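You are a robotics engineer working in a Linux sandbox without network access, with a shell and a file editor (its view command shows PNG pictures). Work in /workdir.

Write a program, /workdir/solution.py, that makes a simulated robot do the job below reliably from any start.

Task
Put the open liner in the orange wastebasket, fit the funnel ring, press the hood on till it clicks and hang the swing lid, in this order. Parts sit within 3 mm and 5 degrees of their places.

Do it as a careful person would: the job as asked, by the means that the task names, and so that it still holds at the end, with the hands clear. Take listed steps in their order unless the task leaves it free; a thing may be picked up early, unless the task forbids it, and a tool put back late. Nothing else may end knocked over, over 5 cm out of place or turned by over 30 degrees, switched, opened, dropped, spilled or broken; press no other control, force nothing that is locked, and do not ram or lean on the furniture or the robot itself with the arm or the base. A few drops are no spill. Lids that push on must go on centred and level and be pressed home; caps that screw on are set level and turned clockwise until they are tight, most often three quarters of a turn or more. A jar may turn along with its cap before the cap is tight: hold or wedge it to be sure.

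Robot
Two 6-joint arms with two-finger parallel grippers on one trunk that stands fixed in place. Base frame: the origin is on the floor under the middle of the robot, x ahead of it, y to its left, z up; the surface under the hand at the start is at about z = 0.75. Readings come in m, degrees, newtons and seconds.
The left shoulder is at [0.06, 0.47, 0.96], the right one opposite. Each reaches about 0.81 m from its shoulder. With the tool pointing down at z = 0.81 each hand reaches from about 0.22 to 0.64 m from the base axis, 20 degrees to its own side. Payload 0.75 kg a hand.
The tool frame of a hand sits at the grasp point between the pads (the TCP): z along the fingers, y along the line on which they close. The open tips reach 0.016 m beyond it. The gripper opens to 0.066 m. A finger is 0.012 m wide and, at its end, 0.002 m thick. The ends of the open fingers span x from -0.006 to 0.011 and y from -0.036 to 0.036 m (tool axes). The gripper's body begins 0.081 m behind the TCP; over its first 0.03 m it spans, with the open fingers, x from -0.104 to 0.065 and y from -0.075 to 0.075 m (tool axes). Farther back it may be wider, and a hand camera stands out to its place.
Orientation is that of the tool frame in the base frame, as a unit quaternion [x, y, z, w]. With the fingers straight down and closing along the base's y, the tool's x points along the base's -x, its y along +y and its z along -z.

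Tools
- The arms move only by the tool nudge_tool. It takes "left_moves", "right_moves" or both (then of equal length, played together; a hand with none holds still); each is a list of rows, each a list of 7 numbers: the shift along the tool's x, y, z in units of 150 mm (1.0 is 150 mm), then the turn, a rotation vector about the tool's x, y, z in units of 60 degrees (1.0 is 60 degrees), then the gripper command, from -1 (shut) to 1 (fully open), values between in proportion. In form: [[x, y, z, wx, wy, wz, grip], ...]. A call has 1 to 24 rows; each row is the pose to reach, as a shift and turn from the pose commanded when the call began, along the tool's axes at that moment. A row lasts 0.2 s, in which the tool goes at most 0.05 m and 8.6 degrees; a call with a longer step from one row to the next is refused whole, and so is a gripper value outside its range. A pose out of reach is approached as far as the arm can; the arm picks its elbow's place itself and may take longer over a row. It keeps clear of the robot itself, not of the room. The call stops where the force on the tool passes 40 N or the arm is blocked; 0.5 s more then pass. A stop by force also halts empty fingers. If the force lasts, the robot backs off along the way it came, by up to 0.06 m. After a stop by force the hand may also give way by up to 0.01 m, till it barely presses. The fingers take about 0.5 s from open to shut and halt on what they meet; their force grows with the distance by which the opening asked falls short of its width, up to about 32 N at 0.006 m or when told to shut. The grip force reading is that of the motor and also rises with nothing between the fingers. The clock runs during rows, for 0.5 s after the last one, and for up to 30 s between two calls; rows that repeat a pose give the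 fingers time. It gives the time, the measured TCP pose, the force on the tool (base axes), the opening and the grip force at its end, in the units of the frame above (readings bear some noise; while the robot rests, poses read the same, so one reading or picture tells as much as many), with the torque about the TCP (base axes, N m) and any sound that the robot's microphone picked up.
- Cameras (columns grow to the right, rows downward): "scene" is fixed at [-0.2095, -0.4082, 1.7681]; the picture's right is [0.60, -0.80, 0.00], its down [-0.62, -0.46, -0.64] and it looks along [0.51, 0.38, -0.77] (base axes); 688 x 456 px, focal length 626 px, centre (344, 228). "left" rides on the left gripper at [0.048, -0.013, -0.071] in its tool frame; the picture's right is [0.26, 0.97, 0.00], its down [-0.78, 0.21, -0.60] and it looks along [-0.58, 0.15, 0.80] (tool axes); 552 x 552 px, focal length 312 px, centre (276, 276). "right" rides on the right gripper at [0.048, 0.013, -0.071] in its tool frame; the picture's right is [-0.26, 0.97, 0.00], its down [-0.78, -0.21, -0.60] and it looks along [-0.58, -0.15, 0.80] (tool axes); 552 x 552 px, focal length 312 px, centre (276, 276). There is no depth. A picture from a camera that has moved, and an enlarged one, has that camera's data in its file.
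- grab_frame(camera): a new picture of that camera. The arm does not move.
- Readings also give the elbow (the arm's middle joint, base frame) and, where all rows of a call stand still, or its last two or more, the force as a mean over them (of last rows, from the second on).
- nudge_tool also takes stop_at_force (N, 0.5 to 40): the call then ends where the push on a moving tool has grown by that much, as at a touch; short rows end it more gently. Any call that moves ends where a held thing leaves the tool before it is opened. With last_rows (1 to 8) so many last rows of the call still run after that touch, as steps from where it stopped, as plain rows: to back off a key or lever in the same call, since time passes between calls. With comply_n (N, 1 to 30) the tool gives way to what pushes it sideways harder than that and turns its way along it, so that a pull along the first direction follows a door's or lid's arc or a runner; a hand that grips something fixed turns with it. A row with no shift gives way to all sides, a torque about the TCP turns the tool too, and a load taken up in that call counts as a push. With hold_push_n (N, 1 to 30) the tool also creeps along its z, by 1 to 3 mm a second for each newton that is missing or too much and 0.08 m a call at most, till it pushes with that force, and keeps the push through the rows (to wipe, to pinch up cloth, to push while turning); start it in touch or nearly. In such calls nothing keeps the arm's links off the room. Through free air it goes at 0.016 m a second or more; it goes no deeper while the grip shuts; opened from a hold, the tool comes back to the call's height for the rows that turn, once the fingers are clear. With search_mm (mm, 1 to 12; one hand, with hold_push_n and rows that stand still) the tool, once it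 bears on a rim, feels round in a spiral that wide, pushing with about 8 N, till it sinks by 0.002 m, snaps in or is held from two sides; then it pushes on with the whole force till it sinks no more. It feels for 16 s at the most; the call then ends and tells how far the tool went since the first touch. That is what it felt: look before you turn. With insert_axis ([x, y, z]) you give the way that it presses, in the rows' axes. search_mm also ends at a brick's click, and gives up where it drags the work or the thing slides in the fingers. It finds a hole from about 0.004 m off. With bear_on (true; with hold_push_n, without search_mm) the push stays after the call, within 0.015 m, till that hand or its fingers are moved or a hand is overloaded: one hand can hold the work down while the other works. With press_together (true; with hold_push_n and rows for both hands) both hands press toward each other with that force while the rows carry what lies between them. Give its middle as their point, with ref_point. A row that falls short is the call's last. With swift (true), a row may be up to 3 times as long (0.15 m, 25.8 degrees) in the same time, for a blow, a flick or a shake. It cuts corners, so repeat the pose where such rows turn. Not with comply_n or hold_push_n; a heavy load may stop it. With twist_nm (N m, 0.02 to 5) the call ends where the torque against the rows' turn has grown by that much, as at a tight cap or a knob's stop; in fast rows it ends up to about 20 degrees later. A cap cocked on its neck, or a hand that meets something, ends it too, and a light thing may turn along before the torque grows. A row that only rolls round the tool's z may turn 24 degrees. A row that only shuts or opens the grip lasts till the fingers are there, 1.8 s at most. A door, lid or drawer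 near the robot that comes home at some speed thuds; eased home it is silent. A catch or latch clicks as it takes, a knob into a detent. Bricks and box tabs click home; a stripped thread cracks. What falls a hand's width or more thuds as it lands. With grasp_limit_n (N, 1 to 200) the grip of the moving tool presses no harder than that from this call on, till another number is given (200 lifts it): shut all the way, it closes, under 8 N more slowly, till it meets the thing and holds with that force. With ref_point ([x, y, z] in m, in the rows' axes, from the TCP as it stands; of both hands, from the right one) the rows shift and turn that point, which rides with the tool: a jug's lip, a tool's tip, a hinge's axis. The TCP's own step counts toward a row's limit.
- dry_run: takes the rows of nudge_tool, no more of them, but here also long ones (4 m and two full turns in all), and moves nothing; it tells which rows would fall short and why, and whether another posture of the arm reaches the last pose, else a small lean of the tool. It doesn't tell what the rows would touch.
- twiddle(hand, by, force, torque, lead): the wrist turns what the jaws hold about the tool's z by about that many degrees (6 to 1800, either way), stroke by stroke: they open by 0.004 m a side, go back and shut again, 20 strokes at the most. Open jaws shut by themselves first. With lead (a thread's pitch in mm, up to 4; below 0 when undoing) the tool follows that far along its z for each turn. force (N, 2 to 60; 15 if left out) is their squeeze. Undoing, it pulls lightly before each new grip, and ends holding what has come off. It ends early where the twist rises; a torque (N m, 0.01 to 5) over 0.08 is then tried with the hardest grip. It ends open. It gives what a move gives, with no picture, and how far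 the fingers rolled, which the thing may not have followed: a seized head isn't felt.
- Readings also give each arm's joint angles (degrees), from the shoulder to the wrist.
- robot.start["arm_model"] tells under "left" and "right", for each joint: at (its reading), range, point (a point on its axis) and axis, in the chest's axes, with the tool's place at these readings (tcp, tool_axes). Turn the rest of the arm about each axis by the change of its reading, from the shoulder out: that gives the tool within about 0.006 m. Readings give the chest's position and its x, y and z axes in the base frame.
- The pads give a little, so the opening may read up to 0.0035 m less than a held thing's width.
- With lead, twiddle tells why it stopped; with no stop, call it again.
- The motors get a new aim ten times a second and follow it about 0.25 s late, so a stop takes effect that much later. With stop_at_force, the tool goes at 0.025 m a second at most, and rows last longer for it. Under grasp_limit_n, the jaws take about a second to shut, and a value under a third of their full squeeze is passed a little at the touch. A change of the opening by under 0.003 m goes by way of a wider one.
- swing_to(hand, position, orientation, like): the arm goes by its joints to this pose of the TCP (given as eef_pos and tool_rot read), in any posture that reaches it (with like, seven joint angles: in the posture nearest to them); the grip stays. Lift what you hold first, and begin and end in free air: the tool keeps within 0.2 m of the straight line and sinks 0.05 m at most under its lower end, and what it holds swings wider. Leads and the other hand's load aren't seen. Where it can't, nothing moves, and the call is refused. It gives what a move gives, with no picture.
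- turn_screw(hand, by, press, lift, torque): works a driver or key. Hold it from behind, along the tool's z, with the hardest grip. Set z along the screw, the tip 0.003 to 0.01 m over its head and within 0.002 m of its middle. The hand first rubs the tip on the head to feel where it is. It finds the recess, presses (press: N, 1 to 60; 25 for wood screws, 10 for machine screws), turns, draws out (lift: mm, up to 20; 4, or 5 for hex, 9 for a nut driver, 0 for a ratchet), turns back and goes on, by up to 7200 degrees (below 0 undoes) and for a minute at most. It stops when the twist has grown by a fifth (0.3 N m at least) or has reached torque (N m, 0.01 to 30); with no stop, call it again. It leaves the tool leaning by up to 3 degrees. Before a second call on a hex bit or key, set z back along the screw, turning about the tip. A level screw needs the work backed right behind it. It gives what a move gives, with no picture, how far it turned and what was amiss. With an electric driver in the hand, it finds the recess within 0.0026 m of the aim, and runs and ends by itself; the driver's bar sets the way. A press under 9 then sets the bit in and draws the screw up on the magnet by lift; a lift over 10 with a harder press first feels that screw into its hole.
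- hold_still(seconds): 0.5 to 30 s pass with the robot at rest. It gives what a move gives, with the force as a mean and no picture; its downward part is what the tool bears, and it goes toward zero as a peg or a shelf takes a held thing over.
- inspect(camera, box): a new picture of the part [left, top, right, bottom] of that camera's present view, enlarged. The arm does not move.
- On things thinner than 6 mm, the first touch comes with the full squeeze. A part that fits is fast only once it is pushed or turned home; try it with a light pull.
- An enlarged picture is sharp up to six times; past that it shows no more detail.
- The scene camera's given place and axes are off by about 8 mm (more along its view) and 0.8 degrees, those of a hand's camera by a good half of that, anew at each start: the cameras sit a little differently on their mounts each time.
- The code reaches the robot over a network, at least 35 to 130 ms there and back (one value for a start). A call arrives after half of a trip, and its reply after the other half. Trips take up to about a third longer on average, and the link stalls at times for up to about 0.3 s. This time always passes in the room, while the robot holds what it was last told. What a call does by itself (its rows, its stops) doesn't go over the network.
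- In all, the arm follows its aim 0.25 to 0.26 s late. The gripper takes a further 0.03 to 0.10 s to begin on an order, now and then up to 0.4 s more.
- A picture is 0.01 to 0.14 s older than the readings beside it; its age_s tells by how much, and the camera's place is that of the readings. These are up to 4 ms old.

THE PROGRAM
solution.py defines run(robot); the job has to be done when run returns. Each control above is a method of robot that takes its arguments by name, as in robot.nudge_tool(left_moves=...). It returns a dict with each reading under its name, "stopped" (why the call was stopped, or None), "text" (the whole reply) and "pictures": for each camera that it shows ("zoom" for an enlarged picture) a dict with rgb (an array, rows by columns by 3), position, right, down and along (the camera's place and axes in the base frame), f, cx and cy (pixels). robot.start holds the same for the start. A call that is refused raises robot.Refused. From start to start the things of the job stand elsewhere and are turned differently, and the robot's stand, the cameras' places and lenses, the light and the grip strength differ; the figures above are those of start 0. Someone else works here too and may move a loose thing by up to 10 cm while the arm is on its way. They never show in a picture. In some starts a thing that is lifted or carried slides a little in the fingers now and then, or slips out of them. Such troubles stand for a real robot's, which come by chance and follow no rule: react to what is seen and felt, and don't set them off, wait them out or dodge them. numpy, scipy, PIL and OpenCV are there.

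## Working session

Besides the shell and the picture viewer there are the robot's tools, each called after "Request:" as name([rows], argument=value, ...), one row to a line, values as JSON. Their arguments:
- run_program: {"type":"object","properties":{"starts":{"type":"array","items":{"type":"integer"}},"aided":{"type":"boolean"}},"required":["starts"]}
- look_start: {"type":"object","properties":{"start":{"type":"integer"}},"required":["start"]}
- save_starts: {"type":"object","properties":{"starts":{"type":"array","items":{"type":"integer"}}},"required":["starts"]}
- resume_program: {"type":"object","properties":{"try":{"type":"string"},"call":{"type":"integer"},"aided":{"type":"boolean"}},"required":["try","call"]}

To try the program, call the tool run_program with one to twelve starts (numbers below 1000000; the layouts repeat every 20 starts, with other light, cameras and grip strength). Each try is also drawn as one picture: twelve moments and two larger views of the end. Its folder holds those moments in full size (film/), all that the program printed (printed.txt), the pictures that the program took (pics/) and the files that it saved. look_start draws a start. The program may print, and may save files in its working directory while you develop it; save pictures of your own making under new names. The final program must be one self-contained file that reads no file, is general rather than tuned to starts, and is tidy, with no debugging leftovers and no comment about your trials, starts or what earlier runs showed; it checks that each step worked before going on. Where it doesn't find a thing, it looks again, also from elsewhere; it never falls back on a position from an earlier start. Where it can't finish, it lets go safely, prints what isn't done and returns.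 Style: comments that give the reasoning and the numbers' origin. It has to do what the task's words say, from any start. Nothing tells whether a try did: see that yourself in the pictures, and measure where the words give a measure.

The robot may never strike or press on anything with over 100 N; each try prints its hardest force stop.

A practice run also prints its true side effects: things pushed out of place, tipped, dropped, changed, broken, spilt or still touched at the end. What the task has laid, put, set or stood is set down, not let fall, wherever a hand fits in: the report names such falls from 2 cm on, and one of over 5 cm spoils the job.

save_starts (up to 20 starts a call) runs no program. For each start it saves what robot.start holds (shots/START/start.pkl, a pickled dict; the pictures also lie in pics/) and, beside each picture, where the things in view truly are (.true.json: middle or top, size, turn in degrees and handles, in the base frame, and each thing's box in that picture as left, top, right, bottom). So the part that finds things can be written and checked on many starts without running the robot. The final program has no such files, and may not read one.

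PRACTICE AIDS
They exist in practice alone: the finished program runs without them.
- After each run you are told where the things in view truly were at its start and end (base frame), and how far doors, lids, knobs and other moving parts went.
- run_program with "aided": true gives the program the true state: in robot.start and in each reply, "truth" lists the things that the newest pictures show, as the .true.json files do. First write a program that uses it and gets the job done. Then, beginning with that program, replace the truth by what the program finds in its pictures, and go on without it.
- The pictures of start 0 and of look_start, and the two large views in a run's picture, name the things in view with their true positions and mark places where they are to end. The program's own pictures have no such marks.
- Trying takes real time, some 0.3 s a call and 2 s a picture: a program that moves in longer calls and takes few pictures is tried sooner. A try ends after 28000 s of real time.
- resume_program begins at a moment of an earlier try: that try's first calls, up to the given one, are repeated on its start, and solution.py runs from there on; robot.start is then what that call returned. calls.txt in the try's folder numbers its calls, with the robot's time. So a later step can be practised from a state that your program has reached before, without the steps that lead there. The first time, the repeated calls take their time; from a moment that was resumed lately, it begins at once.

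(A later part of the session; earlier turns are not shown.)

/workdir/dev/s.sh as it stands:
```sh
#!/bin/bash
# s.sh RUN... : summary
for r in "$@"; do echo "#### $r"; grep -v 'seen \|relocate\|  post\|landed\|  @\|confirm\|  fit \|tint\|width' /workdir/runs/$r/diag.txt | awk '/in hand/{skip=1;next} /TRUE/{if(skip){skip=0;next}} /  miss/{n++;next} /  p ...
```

```bash
cd /workdir; dev/s.sh 041_start165 041_start171 041_start173 | grep -v "^ push\|^ press\|gauge"; cat dev/mc.txt
```

```text
#### 041_start165
== liner ['l 28,46/0 l40 t 999 c22'] 80.2
(3 looks) sits [3.1 1.5 -0.0 | -0.0 -0.0 -0.5]
 TRUE liner [ 4.1 3. -13. ] yaw tilt 0 0.886
== nudge right 1 3.3 [2.6 2.4 -41.8 | -24.9 10.8 -177.0] 218.1
 TRUE liner [ 0.6 2.1 -13. ] yaw tilt 0 0.887
 sits [0.1 1.1 -0.0 | -0.0 -0.1 -0.4]
 TRUE liner [ 0.6 2.1 -13. ] yaw tilt 0 0.886
== funnel ring ['r 60,20/40 l16 t 13 c34'] 276.0
 !! 127 nudge_tool None stopped in row 17 (right hand): the arm was blocked (forearm on something outside); the commanded pose is now the measured one
Trouble: a move ended early (stopped in row 17 (right hand): the arm was blocked (forearm on something outside); the commanded pose is now the measure
 !! 129 nudge_tool None stopped in row 8 (right hand): the force on the tool passed its limit at 40 N (the readings are from after the stop); the comm
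Trouble: a move ended early (stopped in row 8 (right hand): the force on the tool passed its limit at 40 N (the readings are from after the stop); the
 resync [ 1.56262769 -0.01362459 -0.16348707 -0.40840969 -0.03928065 1.3326944 ]
 !! 130 nudge_tool None stopped in row 7 (right hand): the arm was blocked (hand on something outside); the commanded pose is now the measured one
Trouble: a move ended early (stopped in row 7 (right hand): the arm was blocked (hand on something outside); the commanded pose is now the measured on
 !! 131 nudge_tool None stopped in row 8 (right hand): the arm was blocked (hand on something outside); the commanded pose is now the measured one
Trouble: a move ended early (stopped in row 8 (right hand): the arm was blocked (hand on something outside); the commanded pose is now the measured on
 !! 132 nudge_tool None stopped in row 6 (right hand): the arm was blocked (hand on something outside); the commanded pose is now the measured one
Trouble: a move ended early (stopped in row 6 (right hand): the arm was blocked (hand on something outside); the commanded pose is now the measured on
 !! 133 nudge_tool None stopped in row 6 (right hand): the arm was blocked (hand on something outside); the commanded pose is now the measured one
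Trouble: a move ended early (stopped in row 6 (right hand): the arm was blocked (hand on something outside); the commanded pose is now the measured on
== funnel ring ['r 62,0/35 l 0 t 999 c69', 'r 60,0/40 l16 t -8 c8'] 369.6
(3 looks) went in [-1.7 -0.3 2.6 | -0.0 0.1 -0.1] highest 2.7 [-0.9, -2.8, -0.2]
 sits [-1.8 1.9 0.9 | 0.3 0.1 0.2]
 TRUE funnel ring [-2.9 2.7 65. ] yaw -1.0 tilt 0 0 
== hood ['r 61,0/0 l16 t 51 c1'] 651.5
(2 looks) went in [-2.4 3.2 -1.8 | -0.2 0.8 0.1] highest -0.5 [-0.2, -0.5, -0.7]
 sits [-0.2 1.5 0.7 | -0.7 -0.2 0.1]
 TRUE hood [ 0. 0. 92.] yaw 0.0 tilt 0 0 
 !! 357 nudge_tool snap None
== swing lid ['l 0,0/0 l40 t 34 c9'] 836.2
(2 looks) went in [-1.2 0.5 1.5 | 0.1 0.1 -0.0] highest 1.7 [2.8, -4.0, -0.2]
 sits [0.2 0.4 0.9 | -0.1 0.4 -0.7]
 TRUE swing lid [ 0.7 0.7 106. ] yaw 0.0 tilt 0 0 
Done.
cpu 156
#### 041_start171
== liner ['l 46,46/0 l 0 t 11 c1'] 80.2
(2 looks) sits [0.2 0.9 -0.0 | 0.0 0.0 -1.5]
 TRUE liner [ -0.7 1.2 -13. ] yaw tilt 0 0.886
== funnel ring ['r 65,0/30 l 0 t 100 c12'] 191.0
(2 looks) went in [-2.0 -0.4 2.7 | 0.3 1.1 0.1] highest 4.4 [-1.9, -2.9, -0.4]
 sits [2.3 -0.2 0.9 | 0.1 0.0 0.1]
 TRUE funnel ring [ 1. -0.2 65. ] yaw 0.0 tilt 0 0 
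== hood ['r 61,0/0 l24 t 193 c2'] 338.6
(3 looks) went in [-3.1 1.7 6.3 | -0.3 0.9 0.5] highest 7.8 [-1.4, -1.8, -0.8]
(2 looks) went in [-3.5 -0.2 4.3 | -0.3 1.0 -1.5] highest 6.1 [2.4, 3.0, 0.6]
(2 looks) went in [-2.4 0.2 5.1 | -0.5 1.1 0.0] highest 7.2 [1.1, 4.6, 1.0]
Trouble: the hood does not go in.
== hood ['r 61,0/0 l24 t 193 c2'] 595.5
(3 looks) went in [-3.7 1.2 3.3 | -0.1 1.4 0.3] highest 5.4 [0.7, 1.4, 0.0]
 sits [2.6 -0.4 3.2 | 1.0 -0.1 -0.5]
 TRUE hood [ 0. 0. 92.] yaw 1.0 tilt 0 0 
 !! 375 nudge_tool snap None
== swing lid ['l 0,0/0 l16 t 10 c1'] 797.2
(2 looks) went in [0.7 0.5 0.6 | -0.2 -0.4 0.2] highest 1.2 [-3.2, 4.0, -2.0]
 sits [0.5 1.0 1.7 | -0.3 0.1 -0.0]
 TRUE swing lid [ 1. -0.2 106. ] yaw 0.0 tilt 0 0 
Done.
cpu 151
#### 041_start173
== liner ['r -40,46/0 l16 t -82 c9'] 80.8
(3 looks) sits [1.0 -1.2 -0.0 | -0.0 0.0 0.3]
 TRUE liner [ -2.6 2.5 -13. ] yaw tilt 0 0.886
== funnel ring ['r 0,47/40 l 8 t 999 c7'] 206.0
(3 looks) went in [0.8 -0.6 2.6 | 0.4 -0.0 0.2] highest 3.1 [-2.8, -0.7, 1.2]
 sits [1.0 2.4 0.7 | -0.1 0.1 0.0]
 TRUE funnel ring [-1.6 -2.8 65. ] yaw 0.0 tilt 0 0 
== nudge right 0 2.5 [0.6 -33.0 -11.0 | -25.1 -0.0 178.2] 372.5
 TRUE funnel ring [-1.2 -0.8 65. ] yaw 0.0 tilt 0 0 
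 sits [1.1 0.7 0.7 | -0.1 0.2 0.0]
 TRUE funnel ring [-1.2 -0.8 65. ] yaw 0.0 tilt 0 0 
== hood ['r 61,0/0 l 0 t 32 c0'] 425.1
(2 looks) went in [-2.5 -2.5 -1.3 | -0.3 0.1 0.1] highest -0.7 [1.5, 2.3, -1.0]
 sits [0.3 2.5 3.8 | 0.3 0.2 0.2]
 TRUE hood [-0.2 -1. 92. ] yaw 0.0 tilt 0 0 
 !! 274 nudge_tool snap None
== swing lid ['l 0,0/0 l40 t 9 c11'] 600.2
(2 looks) went in [-0.5 -0.5 2.3 | 0.2 0.3 -0.1] highest 2.7 [-0.9, 0.6, -1.6]
 sits [1.2 -0.8 1.4 | 0.3 -0.2 -0.3]
 TRUE swing lid [ -1. 0.2 106. ] yaw 0.0 tilt 0 0 
Done.
cpu 102
 0/0  1s
 1/0  2s
 2/0  13s
 3/0 iner [0. 0.] r28 l 43,46/0 l 8 t  67 c5 + r 60,15/0 l40 t  -1 c21 14s
 4/0  32s
 5/0 iner [0. 0.] r28 l 28,46/0 l40 t 999 c22 | ring [0. 0.] r28 r 60,20/40 l24 t  11 c25 21s
 6/0  10s
 7/0  52s
 8/0  1s
 9/0  1s
10/0  1s
11/0  11s
12/0  162s
13/0  98s
14/0  2s
15/0  36s
16/0 ring [0. 0.] r28 r 62,0/35 l 8 t-111 c26 15s
17/0  6s
18/0 iner [0. 0.] r28 l -28,46/0 l40 t  73 c24 15s
19/0  1s
 0/1  1s
 1/1 ring [ 67. -14.] r14 NOROUTE 34s
 2/1  23s
 3/1  20s
 4/1 ring [54. 13.] r28 r 65,-20/30 l24 t-178 c24 31s
 5/1 iner [74. 18.] r28 l 28,46/0 l40 t 999 c22 23s
 6/1  20s
 7/1  4s
 8/1  2s
 9/1  2s
10/1  2s
11/1  12s
12/1  32s
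```

```bash
cd /workdir && dev/s.sh 041_start164 041_start166 041_start177 041_start223 041_start175 041_start169 041_start168 041_start172 041_start170| grep -v "^ push\|^ press\|gauge\|snap" | awk '/^== nudge/{n=1} /TRUE/&&n{n=0;next} {print}' | cut -c1-110
```

```text
#### 041_start164
== liner ['l 60,-19/0 l32 t -95 c19'] 83.2
(3 looks) sits [-0.8 1.9 -0.0 | 0.0 0.0 -1.8]
 TRUE liner [ 1.1 -2. -13. ] yaw tilt 0 0.886
== nudge right 2 3.1 [22.6 2.4 -53.8 | 7.0 -0.0 -0.0] 206.6
 sits [-1.5 1.2 -0.0 | 0.0 0.0 -0.7]
 TRUE liner [ 2. -0.9 -13. ] yaw tilt 0 0.886
== funnel ring ['r 62,0/35 l 8 t 999 c13'] 270.2
(2 looks) went in [-1.6 0.5 2.9 | -0.1 -1.1 0.1] highest 4.4 [1.1, 0.4, -0.6]
 sits [1.7 1.7 2.4 | -0.4 -0.2 -0.2]
 TRUE funnel ring [-2. 0.9 65. ] yaw 0.0 tilt 0 0 
== hood ['r 61,0/0 l 0 t 18 c0'] 418.3
Trouble: the hood is not where it was.
== hood ['r 61,0/0 l 8 t 16 c0'] 474.5
(2 looks) went in [-1.2 -2.7 4.6 | -1.4 0.1 -0.0] highest 6.3 [-0.9, -0.9, -0.5]
(2 looks) went in [-1.4 -2.8 2.4 | -1.1 0.2 0.0] highest 4.0 [0.7, 0.4, -0.8]
 sits [1.3 2.8 2.4 | -0.4 0.5 -0.5]
 TRUE hood [-1. -0. 92.] yaw 0.0 tilt 0 0 
== swing lid ['l 0,0/0 l 0 t 5 c0', 'l 0,0/0 l40 t 80 c7'] 679.0
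(2 looks) went in [-0.6 0.6 0.1 | -0.1 0.1 -0.1] highest 0.3 [4.6, -5.8, -0.2]
 sits [-1.9 -0.9 1.8 | 0.1 0.4 0.3]
 TRUE swing lid [ 1. 0. 106.] yaw 0.0 tilt 0 0 
Done.
cpu 148
#### 041_start166
== liner ['l 28,46/0 l40 t 18 c18'] 79.6
(3 looks) sits [1.0 1.6 -0.0 | 0.1 -0.0 1.5]
 TRUE liner [ 1.1 2.8 -13. ] yaw tilt 0 0.886
== funnel ring ['r 0,47/40 l 8 t 13 c5'] 200.8
(2 looks) went in [0.2 -1.2 1.5 | -0.6 -0.0 -0.1] highest 2.2 [2.1, 3.7, -1.4]
 resync [-1.5416877 0.01655208 0.02478764 0.45417733 0.33363166 -1.09533019]
 sits [1.3 -2.2 0.8 | 0.0 0.0 -0.3]
 TRUE funnel ring [-0.1 -3.2 65. ] yaw 0.0 tilt 0 0 
== hood ['r 61,0/0 l 0 t 5 c0', 'r 61,0/0 l48 t 31 c7'] 361.7
Trouble: the hood is not where it was.
 resync [ 2.6869044 -0.56461619 0.15574105 -0.55902538 0.30802728 1.48891415]
 resync [-1.78361238 0.39310449 0.12088321 -0.08640226 -0.82676689 -0.77554349]
== hood ['r 61,0/0 l 0 t 11 c0', 'r 61,0/0 l48 t 31 c7'] 407.9
(2 looks) went in [2.4 -3.9 -0.7 | 1.0 -0.2 -0.9] highest 0.8 [-0.2, 0.0, -1.6]
 sits [1.1 -2.2 2.4 | 0.8 0.2 -0.5]
 TRUE hood [ 0.9 -0.4 92. ] yaw 0.0 tilt 0 0 
== swing lid ['l 0,0/0 l48 t 16 c8'] 664.4
(2 looks) went in [-0.6 0.1 1.6 | -0.3 -0.1 0.1] highest 1.9 [-1.8, 1.7, -1.1]
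 sits [-0.4 0.1 0.7 | 0.3 0.4 -0.4]
 TRUE swing lid [ 0. 0. 106.] yaw 0.0 tilt 0 0 
Done.
cpu 118
#### 041_start177
== liner ['l 60,-27/0 l16 t 107 c9'] 80.8
(3 looks) sits [2.8 -1.9 -0.0 | -0.1 0.0 -1.9]
 TRUE liner [ 2.5 -1.9 -13. ] yaw tilt 0 0.886
== nudge left 1 3.7 [9.3 2.4 -41.8 | 7.0 16.0 1.0] 206.8
 sits [1.1 -1.8 -0.0 | -0.1 -0.0 -1.3]
 TRUE liner [ 1.6 -1.6 -13. ] yaw tilt 0 0.886
== nudge left 0 2.5 [18.5 2.4 -53.8 | -12.5 -10.9 178.7] 258.4
 sits [0.9 -1.5 -0.0 | -0.0 0.0 -1.1]
 TRUE liner [ 1.6 -1.6 -13. ] yaw tilt 0 0.886
== funnel ring ['l 0,47/40 l16 t -54 c8'] 325.2
Trouble: the funnel ring is not where it was.
== funnel ring ['r 0,52/30 l24 t 128 c14'] 390.9
(2 looks) went in [1.5 -0.2 3.7 | 1.0 -0.4 -0.0] highest 5.3 [-0.2, 0.4, 0.7]
 sits [-0.2 4.2 1.9 | -0.2 0.1 -0.0]
 TRUE funnel ring [ 0.1 3.2 65. ] yaw -1.0 tilt 0 0 
== nudge left 0 4.3 [-0.3 -33.0 -11.0 | -37.4 -0.0 176.1] 564.3
 sits [-0.3 -0.5 1.6 | -0.2 0.1 -0.1]
 TRUE funnel ring [-0.7 -1.9 65. ] yaw 0.0 tilt 0 0 
== hood ['r 61,0/0 l 0 t 69 c0', 'r 61,0/0 l48 t 19 c11'] 614.5
(3 looks) went in [-0.9 1.4 1.6 | -0.3 0.2 0.4] highest 2.3 [0.2, 0.8, -1.7]
 sits [1.1 -1.1 0.3 | 0.0 -0.2 0.9]
 TRUE hood [ 0. 0. 92.] yaw 0.0 tilt 0 0 
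== swing lid ['l 0,0/0 l24 t 19 c5'] 874.5
(2 looks) went in [0.7 -0.4 1.9 | -0.2 -0.4 0.1] highest 2.5 [1.6, -1.1, -0.9]
 sits [1.7 -0.5 0.9 | -0.2 0.1 -0.0]
 TRUE swing lid [ 1.9 -0.7 106. ] yaw 0.0 tilt 0 0 
Done.
cpu 136
#### 041_start223
== liner ['l -22,46/0 l48 t 65 c32'] 96.1
(3 looks) sits [0.9 -2.9 -0.0 | 0.0 -0.0 -1.8]
 TRUE liner [ 1.4 -3.7 -13. ] yaw tilt 0 0.886
== nudge right 0 4.1 [13.6 2.4 -53.8 | 7.0 8.0 0.5] 225.0
 sits [2.9 -0.9 -0.0 | -0.0 -0.0 0.5]
 TRUE liner [ 3.5 -0.8 -13. ] yaw tilt 0 0.886
== nudge right 1 3.0 [-2.3 2.4 -41.8 | 6.9 24.0 1.5] 290.8
 sits [1.5 -1.3 -0.0 | -0.0 -0.0 -0.1]
 TRUE liner [ 1.7 -1.5 -13. ] yaw tilt 0 0.886
== funnel ring ['r 62,0/35 l 8 t -19 c5'] 344.7
Trouble: the funnel ring is not where it was.
== funnel ring ['r 62,20/35 l 8 t -21 c8'] 399.3
(2 looks) went in [2.2 -0.3 1.1 | -0.1 -0.6 0.1] highest 2.1 [1.0, 0.5, 0.5]
 sits [-2.9 -0.6 -0.0 | 0.4 0.5 0.1]
 TRUE funnel ring [-3.2 -0.1 65. ] yaw 0.0 tilt 0 0 
== nudge right 1 2.9 [0.9 -33.0 -11.0 | -0.0 24.0 0.0] 530.6
 sits [0.1 -0.6 -0.2 | 0.5 0.4 -0.3]
 TRUE funnel ring [ 0.4 -0.9 65. ] yaw 0.0 tilt 0 0 
== hood ['r 61,0/0 l 8 t 32 c0'] 580.8
(2 looks) went in [-0.8 0.8 -0.2 | 0.5 0.0 0.0] highest 0.4 [-1.3, -1.6, -2.8]
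 sits [1.8 -1.2 3.1 | -0.1 0.4 0.9]
 TRUE hood [ 0. 0. 92.] yaw 0.0 tilt 0 0 
== swing lid ['l 0,0/0 l16 t -75 c3', 'r 0,0/0 l48 t -42 c9'] 740.0
(2 looks) went in [-0.6 0.2 0.3 | -0.2 -0.0 -0.0] highest 0.4 [2.7, 4.1, -1.4]
 sits [-0.9 -0.4 1.1 | 0.0 -0.1 0.3]
 TRUE swing lid [ -1.3 0.6 106. ] yaw 0.0 tilt 0 0 
Done.
cpu 154
#### 041_start175
== liner ['l -46,46/0 l 0 t 87 c1', 'r 60,27/0 l16 t -14 c8'] 80.1
(3 looks) sits [5.5 6.0 0.0 | -0.0 -0.0 -0.4]
 TRUE liner [ 7.3 8. -13. ] yaw tilt 0 0.886
== nudge right 2 6.3 [1.6 2.4 -53.8 | -12.5 -10.9 178.7] 260.9
 resync [-1.53284542 -0.28443788 0.51909967 0.42387542 -0.05933047 -0.89652716]
 sits [3.0 0.4 -0.0 | 0.0 -0.0 1.4]
 TRUE liner [ 4.9 1.2 -13. ] yaw tilt 0 0.886
== nudge right 1 3.6 [-6.8 2.4 -41.8 | 7.0 8.0 0.5] 324.7
 resync [ 1.71954986 0.00919083 -0.27722048 -0.31130454 0.54056414 1.13812445]
 sits [1.4 0.0 0.0 | 0.0 -0.1 1.1]
 TRUE liner [ 1.9 0.5 -13. ] yaw tilt 0 0.886
== funnel ring ['r 62,0/35 l 8 t -13 c6'] 376.3
(2 looks) went in [-0.5 2.5 2.5 | 0.1 0.3 -0.3] highest 3.1 [-0.2, 1.8, 0.5]
 sits [-1.7 -2.5 2.3 | -0.1 -0.1 -1.4]
 TRUE funnel ring [-1.9 -0.4 65. ] yaw 0.0 tilt 0 0 
== nudge right 2 3.6 [-20.0 -33.0 -11.0 | -12.6 -0.0 179.6] 505.6
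 sits [0.4 -1.4 2.3 | -0.2 -0.1 -1.3]
 TRUE funnel ring [-0.2 1. 65. ] yaw 0.0 tilt 0 0 
== hood ['r 61,0/0 l 0 t -66 c0'] 554.5
(2 looks) went in [1.5 3.7 -1.8 | -0.3 -0.2 -1.2] highest -1.1 [-2.6, -1.2, -2.9]
 sits [0.5 -3.8 3.6 | -0.1 -0.0 -1.1]
 TRUE hood [ 0. 0. 92.] yaw 0.0 tilt 0 0 
== swing lid ['l 0,0/0 l 0 t -64 c0', 'r 0,0/0 l32 t -30 c9'] 724.9
(2 looks) went in [-5.7 0.5 9.4 | 0.5 4.2 1.3] highest 14.3 [-0.1, -0.9, 6.4]
(2 looks) went in [-1.6 0.0 0.6 | -0.4 0.4 -0.4] highest 1.3 [1.4, 1.4, -0.5]
 sits [0.7 -0.7 1.2 | -0.5 -0.5 -0.8]
 TRUE swing lid [ 0. 0. 106.] yaw 0.0 tilt 0 0 
Done.
cpu 128
#### 041_start169
== liner ['l -46,46/0 l 0 t-107 c3'] 82.9
(2 looks) sits [0.4 -4.3 -0.0 | -0.0 -0.0 0.3]
 TRUE liner [ -1. 3.9 -13. ] yaw tilt 0 0.886
== nudge right 0 4.4 [-1.5 2.4 -53.8 | 7.0 8.0 0.5] 197.6
 sits [0.5 -3.8 0.0 | -0.1 0.0 0.3]
 TRUE liner [ -0.7 2.9 -13. ] yaw tilt 0 0.886
== nudge right 0 3.9 [-1.6 2.4 -53.8 | 7.0 8.0 0.5] 267.6
 sits [-0.1 -1.1 0.0 | 0.0 0.0 -0.5]
 TRUE liner [ -0.5 1.9 -13. ] yaw tilt 0 0.886
== funnel ring ['r 0,47/40 l 0 t 78 c4'] 337.7
(2 looks) went in [-2.5 1.0 3.1 | 0.2 0.1 -0.9] highest 3.4 [-0.4, -0.7, -0.1]
 sits [-3.1 -3.6 2.0 | -0.4 0.6 -0.0]
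 TRUE funnel ring [ 3.4 2.9 66. ] yaw 0.0 tilt 1 0 
== nudge left 2 3.4 [-0.1 -33.0 -11.0 | -12.6 -0.0 179.6] 469.5
 sits [-2.8 -3.1 4.4 | 0.5 0.0 -2.5]
 TRUE funnel ring [ 2.4 -1.5 65. ] yaw 0.0 tilt 0 0 
== nudge right 1 4.3 [-22.8 -33.0 -11.0 | 0.0 32.0 0.0] 518.9
 sits [-0.6 -2.2 3.8 | 0.3 0.0 -2.4]
 TRUE funnel ring [-0.7 -1.2 65. ] yaw 1.0 tilt 0 0 
== nudge left 2 4.2 [-37.1 -33.0 -11.0 | 0.0 0.0 180.0] 576.1
 sits [-1.1 -1.0 3.4 | 0.1 -0.1 -2.7]
 TRUE funnel ring [-0.4 -3.1 65. ] yaw 0.0 tilt 0 0 
== nudge left 1 2.8 [-37.5 -33.0 -11.0 | -37.4 -0.0 176.1] 623.1
 sits [1.2 -2.8 2.8 | -0.1 -0.2 0.3]
 TRUE funnel ring [-1.3 1.8 65. ] yaw 1.0 tilt 0 0 
== hood ['r 61,0/0 l24 t -19 c1'] 677.7
(2 looks) went in [-3.4 5.2 -0.9 | -0.6 -0.3 0.2] highest 0.3 [-0.5, 1.4, -1.6]
 sits [1.2 -3.5 2.0 | 1.0 0.7 0.3]
 TRUE hood [-0.2 1. 92. ] yaw 1.0 tilt 0 0 
== swing lid ['l 0,0/0 l24 t-117 c2'] 849.7
(2 looks) went in [-0.7 0.2 0.2 | -0.2 0.0 0.1] highest 0.4 [0.2, -0.3, -0.5]
 sits [-0.7 0.8 2.0 | -0.0 0.2 -0.3]
 TRUE swing lid [ -0.2 1. 106. ] yaw 0.0 tilt 0 0 
Done.
cpu 104
#### 041_start168
== liner ['l 43,46/0 l 8 t -26 c4'] 83.6
(2 looks) sits [0.4 3.1 -0.0 | -0.0 0.1 -1.5]
 TRUE liner [ 0.2 -3.2 -13. ] yaw tilt 0 0.886
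== nudge right 2 4.1 [10.7 2.4 -47.8 | 7.0 16.0 1.0] 188.9
 sits [-0.2 2.2 -0.0 | 0.0 0.0 -0.6]
 TRUE liner [ 0.7 -1.9 -13. ] yaw tilt 0 0.886
== nudge right 2 2.6 [6.3 2.4 -47.8 | 7.0 16.0 1.0] 243.1
 sits [-1.2 0.4 -0.0 | 0.0 0.0 0.4]
 TRUE liner [ 2.2 -0.2 -13. ] yaw tilt 0 0.886
== funnel ring ['r 60,0/40 l16 t 46 c4'] 297.6
(2 looks) went in [-2.0 -1.4 1.7 | -0.4 0.6 0.3] highest 2.9 [-0.9, -1.5, -0.2]
 sits [1.6 -0.5 0.9 | -0.5 0.5 0.3]
 TRUE funnel ring [-1.3 0.6 65. ] yaw 0.0 tilt 0 0 
== hood ['r 61,0/0 l24 t 37 c7'] 413.2
(2 looks) went in [2.9 2.9 -1.1 | 0.8 -0.1 0.1] highest -0.1 [-0.4, 0.6, -0.6]
 sits [1.3 0.8 2.5 | -0.0 0.3 0.0]
 TRUE hood [ 0. 0. 92.] yaw 0.0 tilt 0 0 
== swing lid ['l 0,0/0 l16 t-112 c4'] 579.0
(2 looks) went in [1.2 -0.4 0.8 | -0.4 0.2 0.2] highest 1.4 [-1.4, 2.0, -1.5]
 sits [-2.4 -0.4 1.1 | -0.4 0.3 0.0]
 TRUE swing lid [ 1.9 0.7 106. ] yaw 0.0 tilt 0 0 
Done.
cpu 100
#### 041_start172
== liner ['l 60,-23/0 l24 t -82 c14'] 79.3
(3 looks) sits [2.2 3.4 -0.0 | 0.0 0.0 -2.5]
 TRUE liner [ 2.7 3.5 -13. ] yaw tilt 0 0.886
== nudge right 2 5.0 [17.1 2.4 -53.8 | 7.0 -0.0 -0.0] 217.6
 sits [0.5 0.6 -0.0 | 0.0 0.0 -0.4]
 TRUE liner [ 1. -0.2 -13. ] yaw tilt 0 0.886
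== funnel ring ['r 20,52/30 l 8 t -12 c16'] 279.6
(2 looks) went in [0.9 -3.2 2.0 | -1.3 -0.5 -0.2] highest 4.0 [-1.0, -0.8, 1.3]
 sits [1.2 2.8 -0.6 | -1.0 -0.4 0.1]
 TRUE funnel ring [ 0.6 2.9 65. ] yaw 0.0 tilt 0 0 
== nudge right 0 3.3 [1.6 -33.0 -11.0 | -25.1 -0.0 178.2] 437.1
 sits [1.4 -1.4 0.2 | -0.9 -0.5 0.3]
 TRUE funnel ring [ 1.8 -1.4 65. ] yaw 0.0 tilt 0 0 
== hood ['r 61,0/0 l 0 t 45 c0'] 492.2
(2 looks) went in [-2.7 1.3 -0.3 | -0.5 -0.1 -0.7] highest 0.5 [0.6, -0.9, -2.9]
 sits [0.6 1.5 4.3 | 0.8 0.3 -0.3]
 TRUE hood [-1. 0.2 92. ] yaw 0.0 tilt 0 0 
== swing lid ['l 0,0/0 l32 t-148 c9'] 668.0
(3 looks) went in [-0.2 -0.6 0.4 | 0.1 0.1 0.1] highest 0.5 [2.6, -5.2, 0.3]
 sits [1.2 -1.2 1.8 | 0.0 -0.6 -0.6]
 TRUE swing lid [ 1. -0.2 106. ] yaw 0.0 tilt 0 0 
Done.
cpu 156
#### 041_start170
== liner ['l 60,-33/0 l 0 t 57 c3'] 81.2
(2 looks) sits [0.6 -0.2 -0.0 | -0.0 -0.0 -0.8]
 TRUE liner [ 0.9 0.5 -13. ] yaw tilt 0 0.886
== funnel ring ['r 60,20/40 l 8 t -10 c8'] 197.3
(2 looks) went in [-1.9 0.1 0.5 | 0.3 1.2 -0.7] highest 2.4 [1.5, 5.6, 0.8]
 sits [-1.8 -0.5 0.2 | 0.3 0.4 0.0]
 TRUE funnel ring [-1.7 -1. 65. ] yaw 0.0 tilt 0 0 
== hood ['r 61,0/0 l16 t -18 c1'] 325.9
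(2 looks) went in [-2.6 1.7 -3.5 | -0.3 0.2 1.0] highest -2.9 [0.7, 0.6, -1.4]
 sits [-0.9 1.3 1.4 | -0.3 0.2 1.3]
 TRUE hood [ 0. 0. 92.] yaw 0.0 tilt 0 0 
== swing lid ['l 0,0/0 l16 t-129 c1'] 481.6
(2 looks) went in [-2.4 -1.2 2.0 | -0.2 0.3 0.2] highest 2.5 [0.3, -1.4, -1.5]
 sits [0.6 -0.2 1.0 | -0.3 0.3 -0.3]
 TRUE swing lid [ 1.4 -0.3 106. ] yaw 0.0 tilt 0 0 
Done.
cpu 93
```

```bash
cd /workdir; ps aux | grep -E "t_mc|python" | head; cat dev/mc.txt | tail -40; wc -l src/*; cat mk.sh; ls; ls dev
```

```text
agent    13468  0.0  0.0   4320  2660 ?        S    20:52   0:00 grep -E t_mc|python
 0/0  1s
 1/0  2s
 2/0  13s
 3/0 iner [0. 0.] r28 l 43,46/0 l 8 t  67 c5 + r 60,15/0 l40 t  -1 c21 14s
 4/0  32s
 5/0 iner [0. 0.] r28 l 28,46/0 l40 t 999 c22 | ring [0. 0.] r28 r 60,20/40 l24 t  11 c25 21s
 6/0  10s
 7/0  52s
 8/0  1s
 9/0  1s
10/0  1s
11/0  11s
12/0  162s
13/0  98s
14/0  2s
15/0  36s
16/0 ring [0. 0.] r28 r 62,0/35 l 8 t-111 c26 15s
17/0  6s
18/0 iner [0. 0.] r28 l -28,46/0 l40 t  73 c24 15s
19/0  1s
 0/1  1s
 1/1 ring [ 67. -14.] r14 NOROUTE 34s
 2/1  23s
 3/1  20s
 4/1 ring [54. 13.] r28 r 65,-20/30 l24 t-178 c24 31s
 5/1 iner [74. 18.] r28 l 28,46/0 l40 t 999 c22 23s
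 6/1  20s
 7/1  4s
 8/1  2s
 9/1  2s
10/1  2s
11/1  12s
12/1  32s
   256 src/a_geometry.py
   335 src/b_vision.py
   219 src/c_arm.py
   157 src/d_rig.py
   370 src/e_plan.py
   614 src/f_job.py
  1951 total
#!/bin/bash
# no argument: final file; "dev": with diagnostics; other: experiment
cd /workdir
if [ -z "$1" ]; then cat src/[a-z]_*.py | grep -v '#D$' > solution.py
else cat src/[a-z]_*.py dev/exp_base.py dev/$1.py > solution.py; fi
python3 -m py_compile solution.py
__pycache__
dev
mk.sh
mont.py
pics
runs
shots
solution.py
src
src_old2
src_old3
src_old4
src_old5
src_old6
src_old7
start0
v
ba.pkl
ba.py
ba2.py
body.pkl
cand.pkl
clutter.pkl
d.sh
dev.py
e.sh
ed.py
exp1.py
exp10.py
exp11.py
exp12.py
exp13.py
exp14.py
exp15.py
exp2.py
exp3.py
exp4.py
exp5.py
exp6.py
exp7.py
exp8.py
exp9.py
exp_base.py
fitfinger.py
fitshape.py
geo0.py
held.py
lib.py
mc.txt
oldstates.py
plot.py
s.sh
see.py
sub.py
t1.py
t2.py
t3.py
t_113.py
t_body.py
t_body2.py
t_cal.py
t_cand.py
t_cand2.py
t_chain.py
t_chain2.py
t_chain3.py
t_creep.py
t_edge.py
t_err.py
t_err2.py
t_find.py
t_flat.py
t_fric.py
t_land.py
t_lean.py
t_liner.py
t_liner2.py
t_liner3.py
t_mc.py
t_meas.py
t_mount.py
t_mv.py
t_nudge.py
t_over.py
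t_over2.py
t_pic.py
t_pick.py
t_plan.py
t_reach.py
t_read.py
t_rec.py
t_reloc.py
t_rest.py
t_ring.py
t_ring2.py
t_route.py
t_scale.py
t_skew.py
t_steps.py
t_steps2.py
t_steps3.py
t_still.py
t_still2.py
t_survey.py
t_tint.py
t_tint2.py
t_tmp.py
t_tr.py
t_unused.py
t_x.py
```

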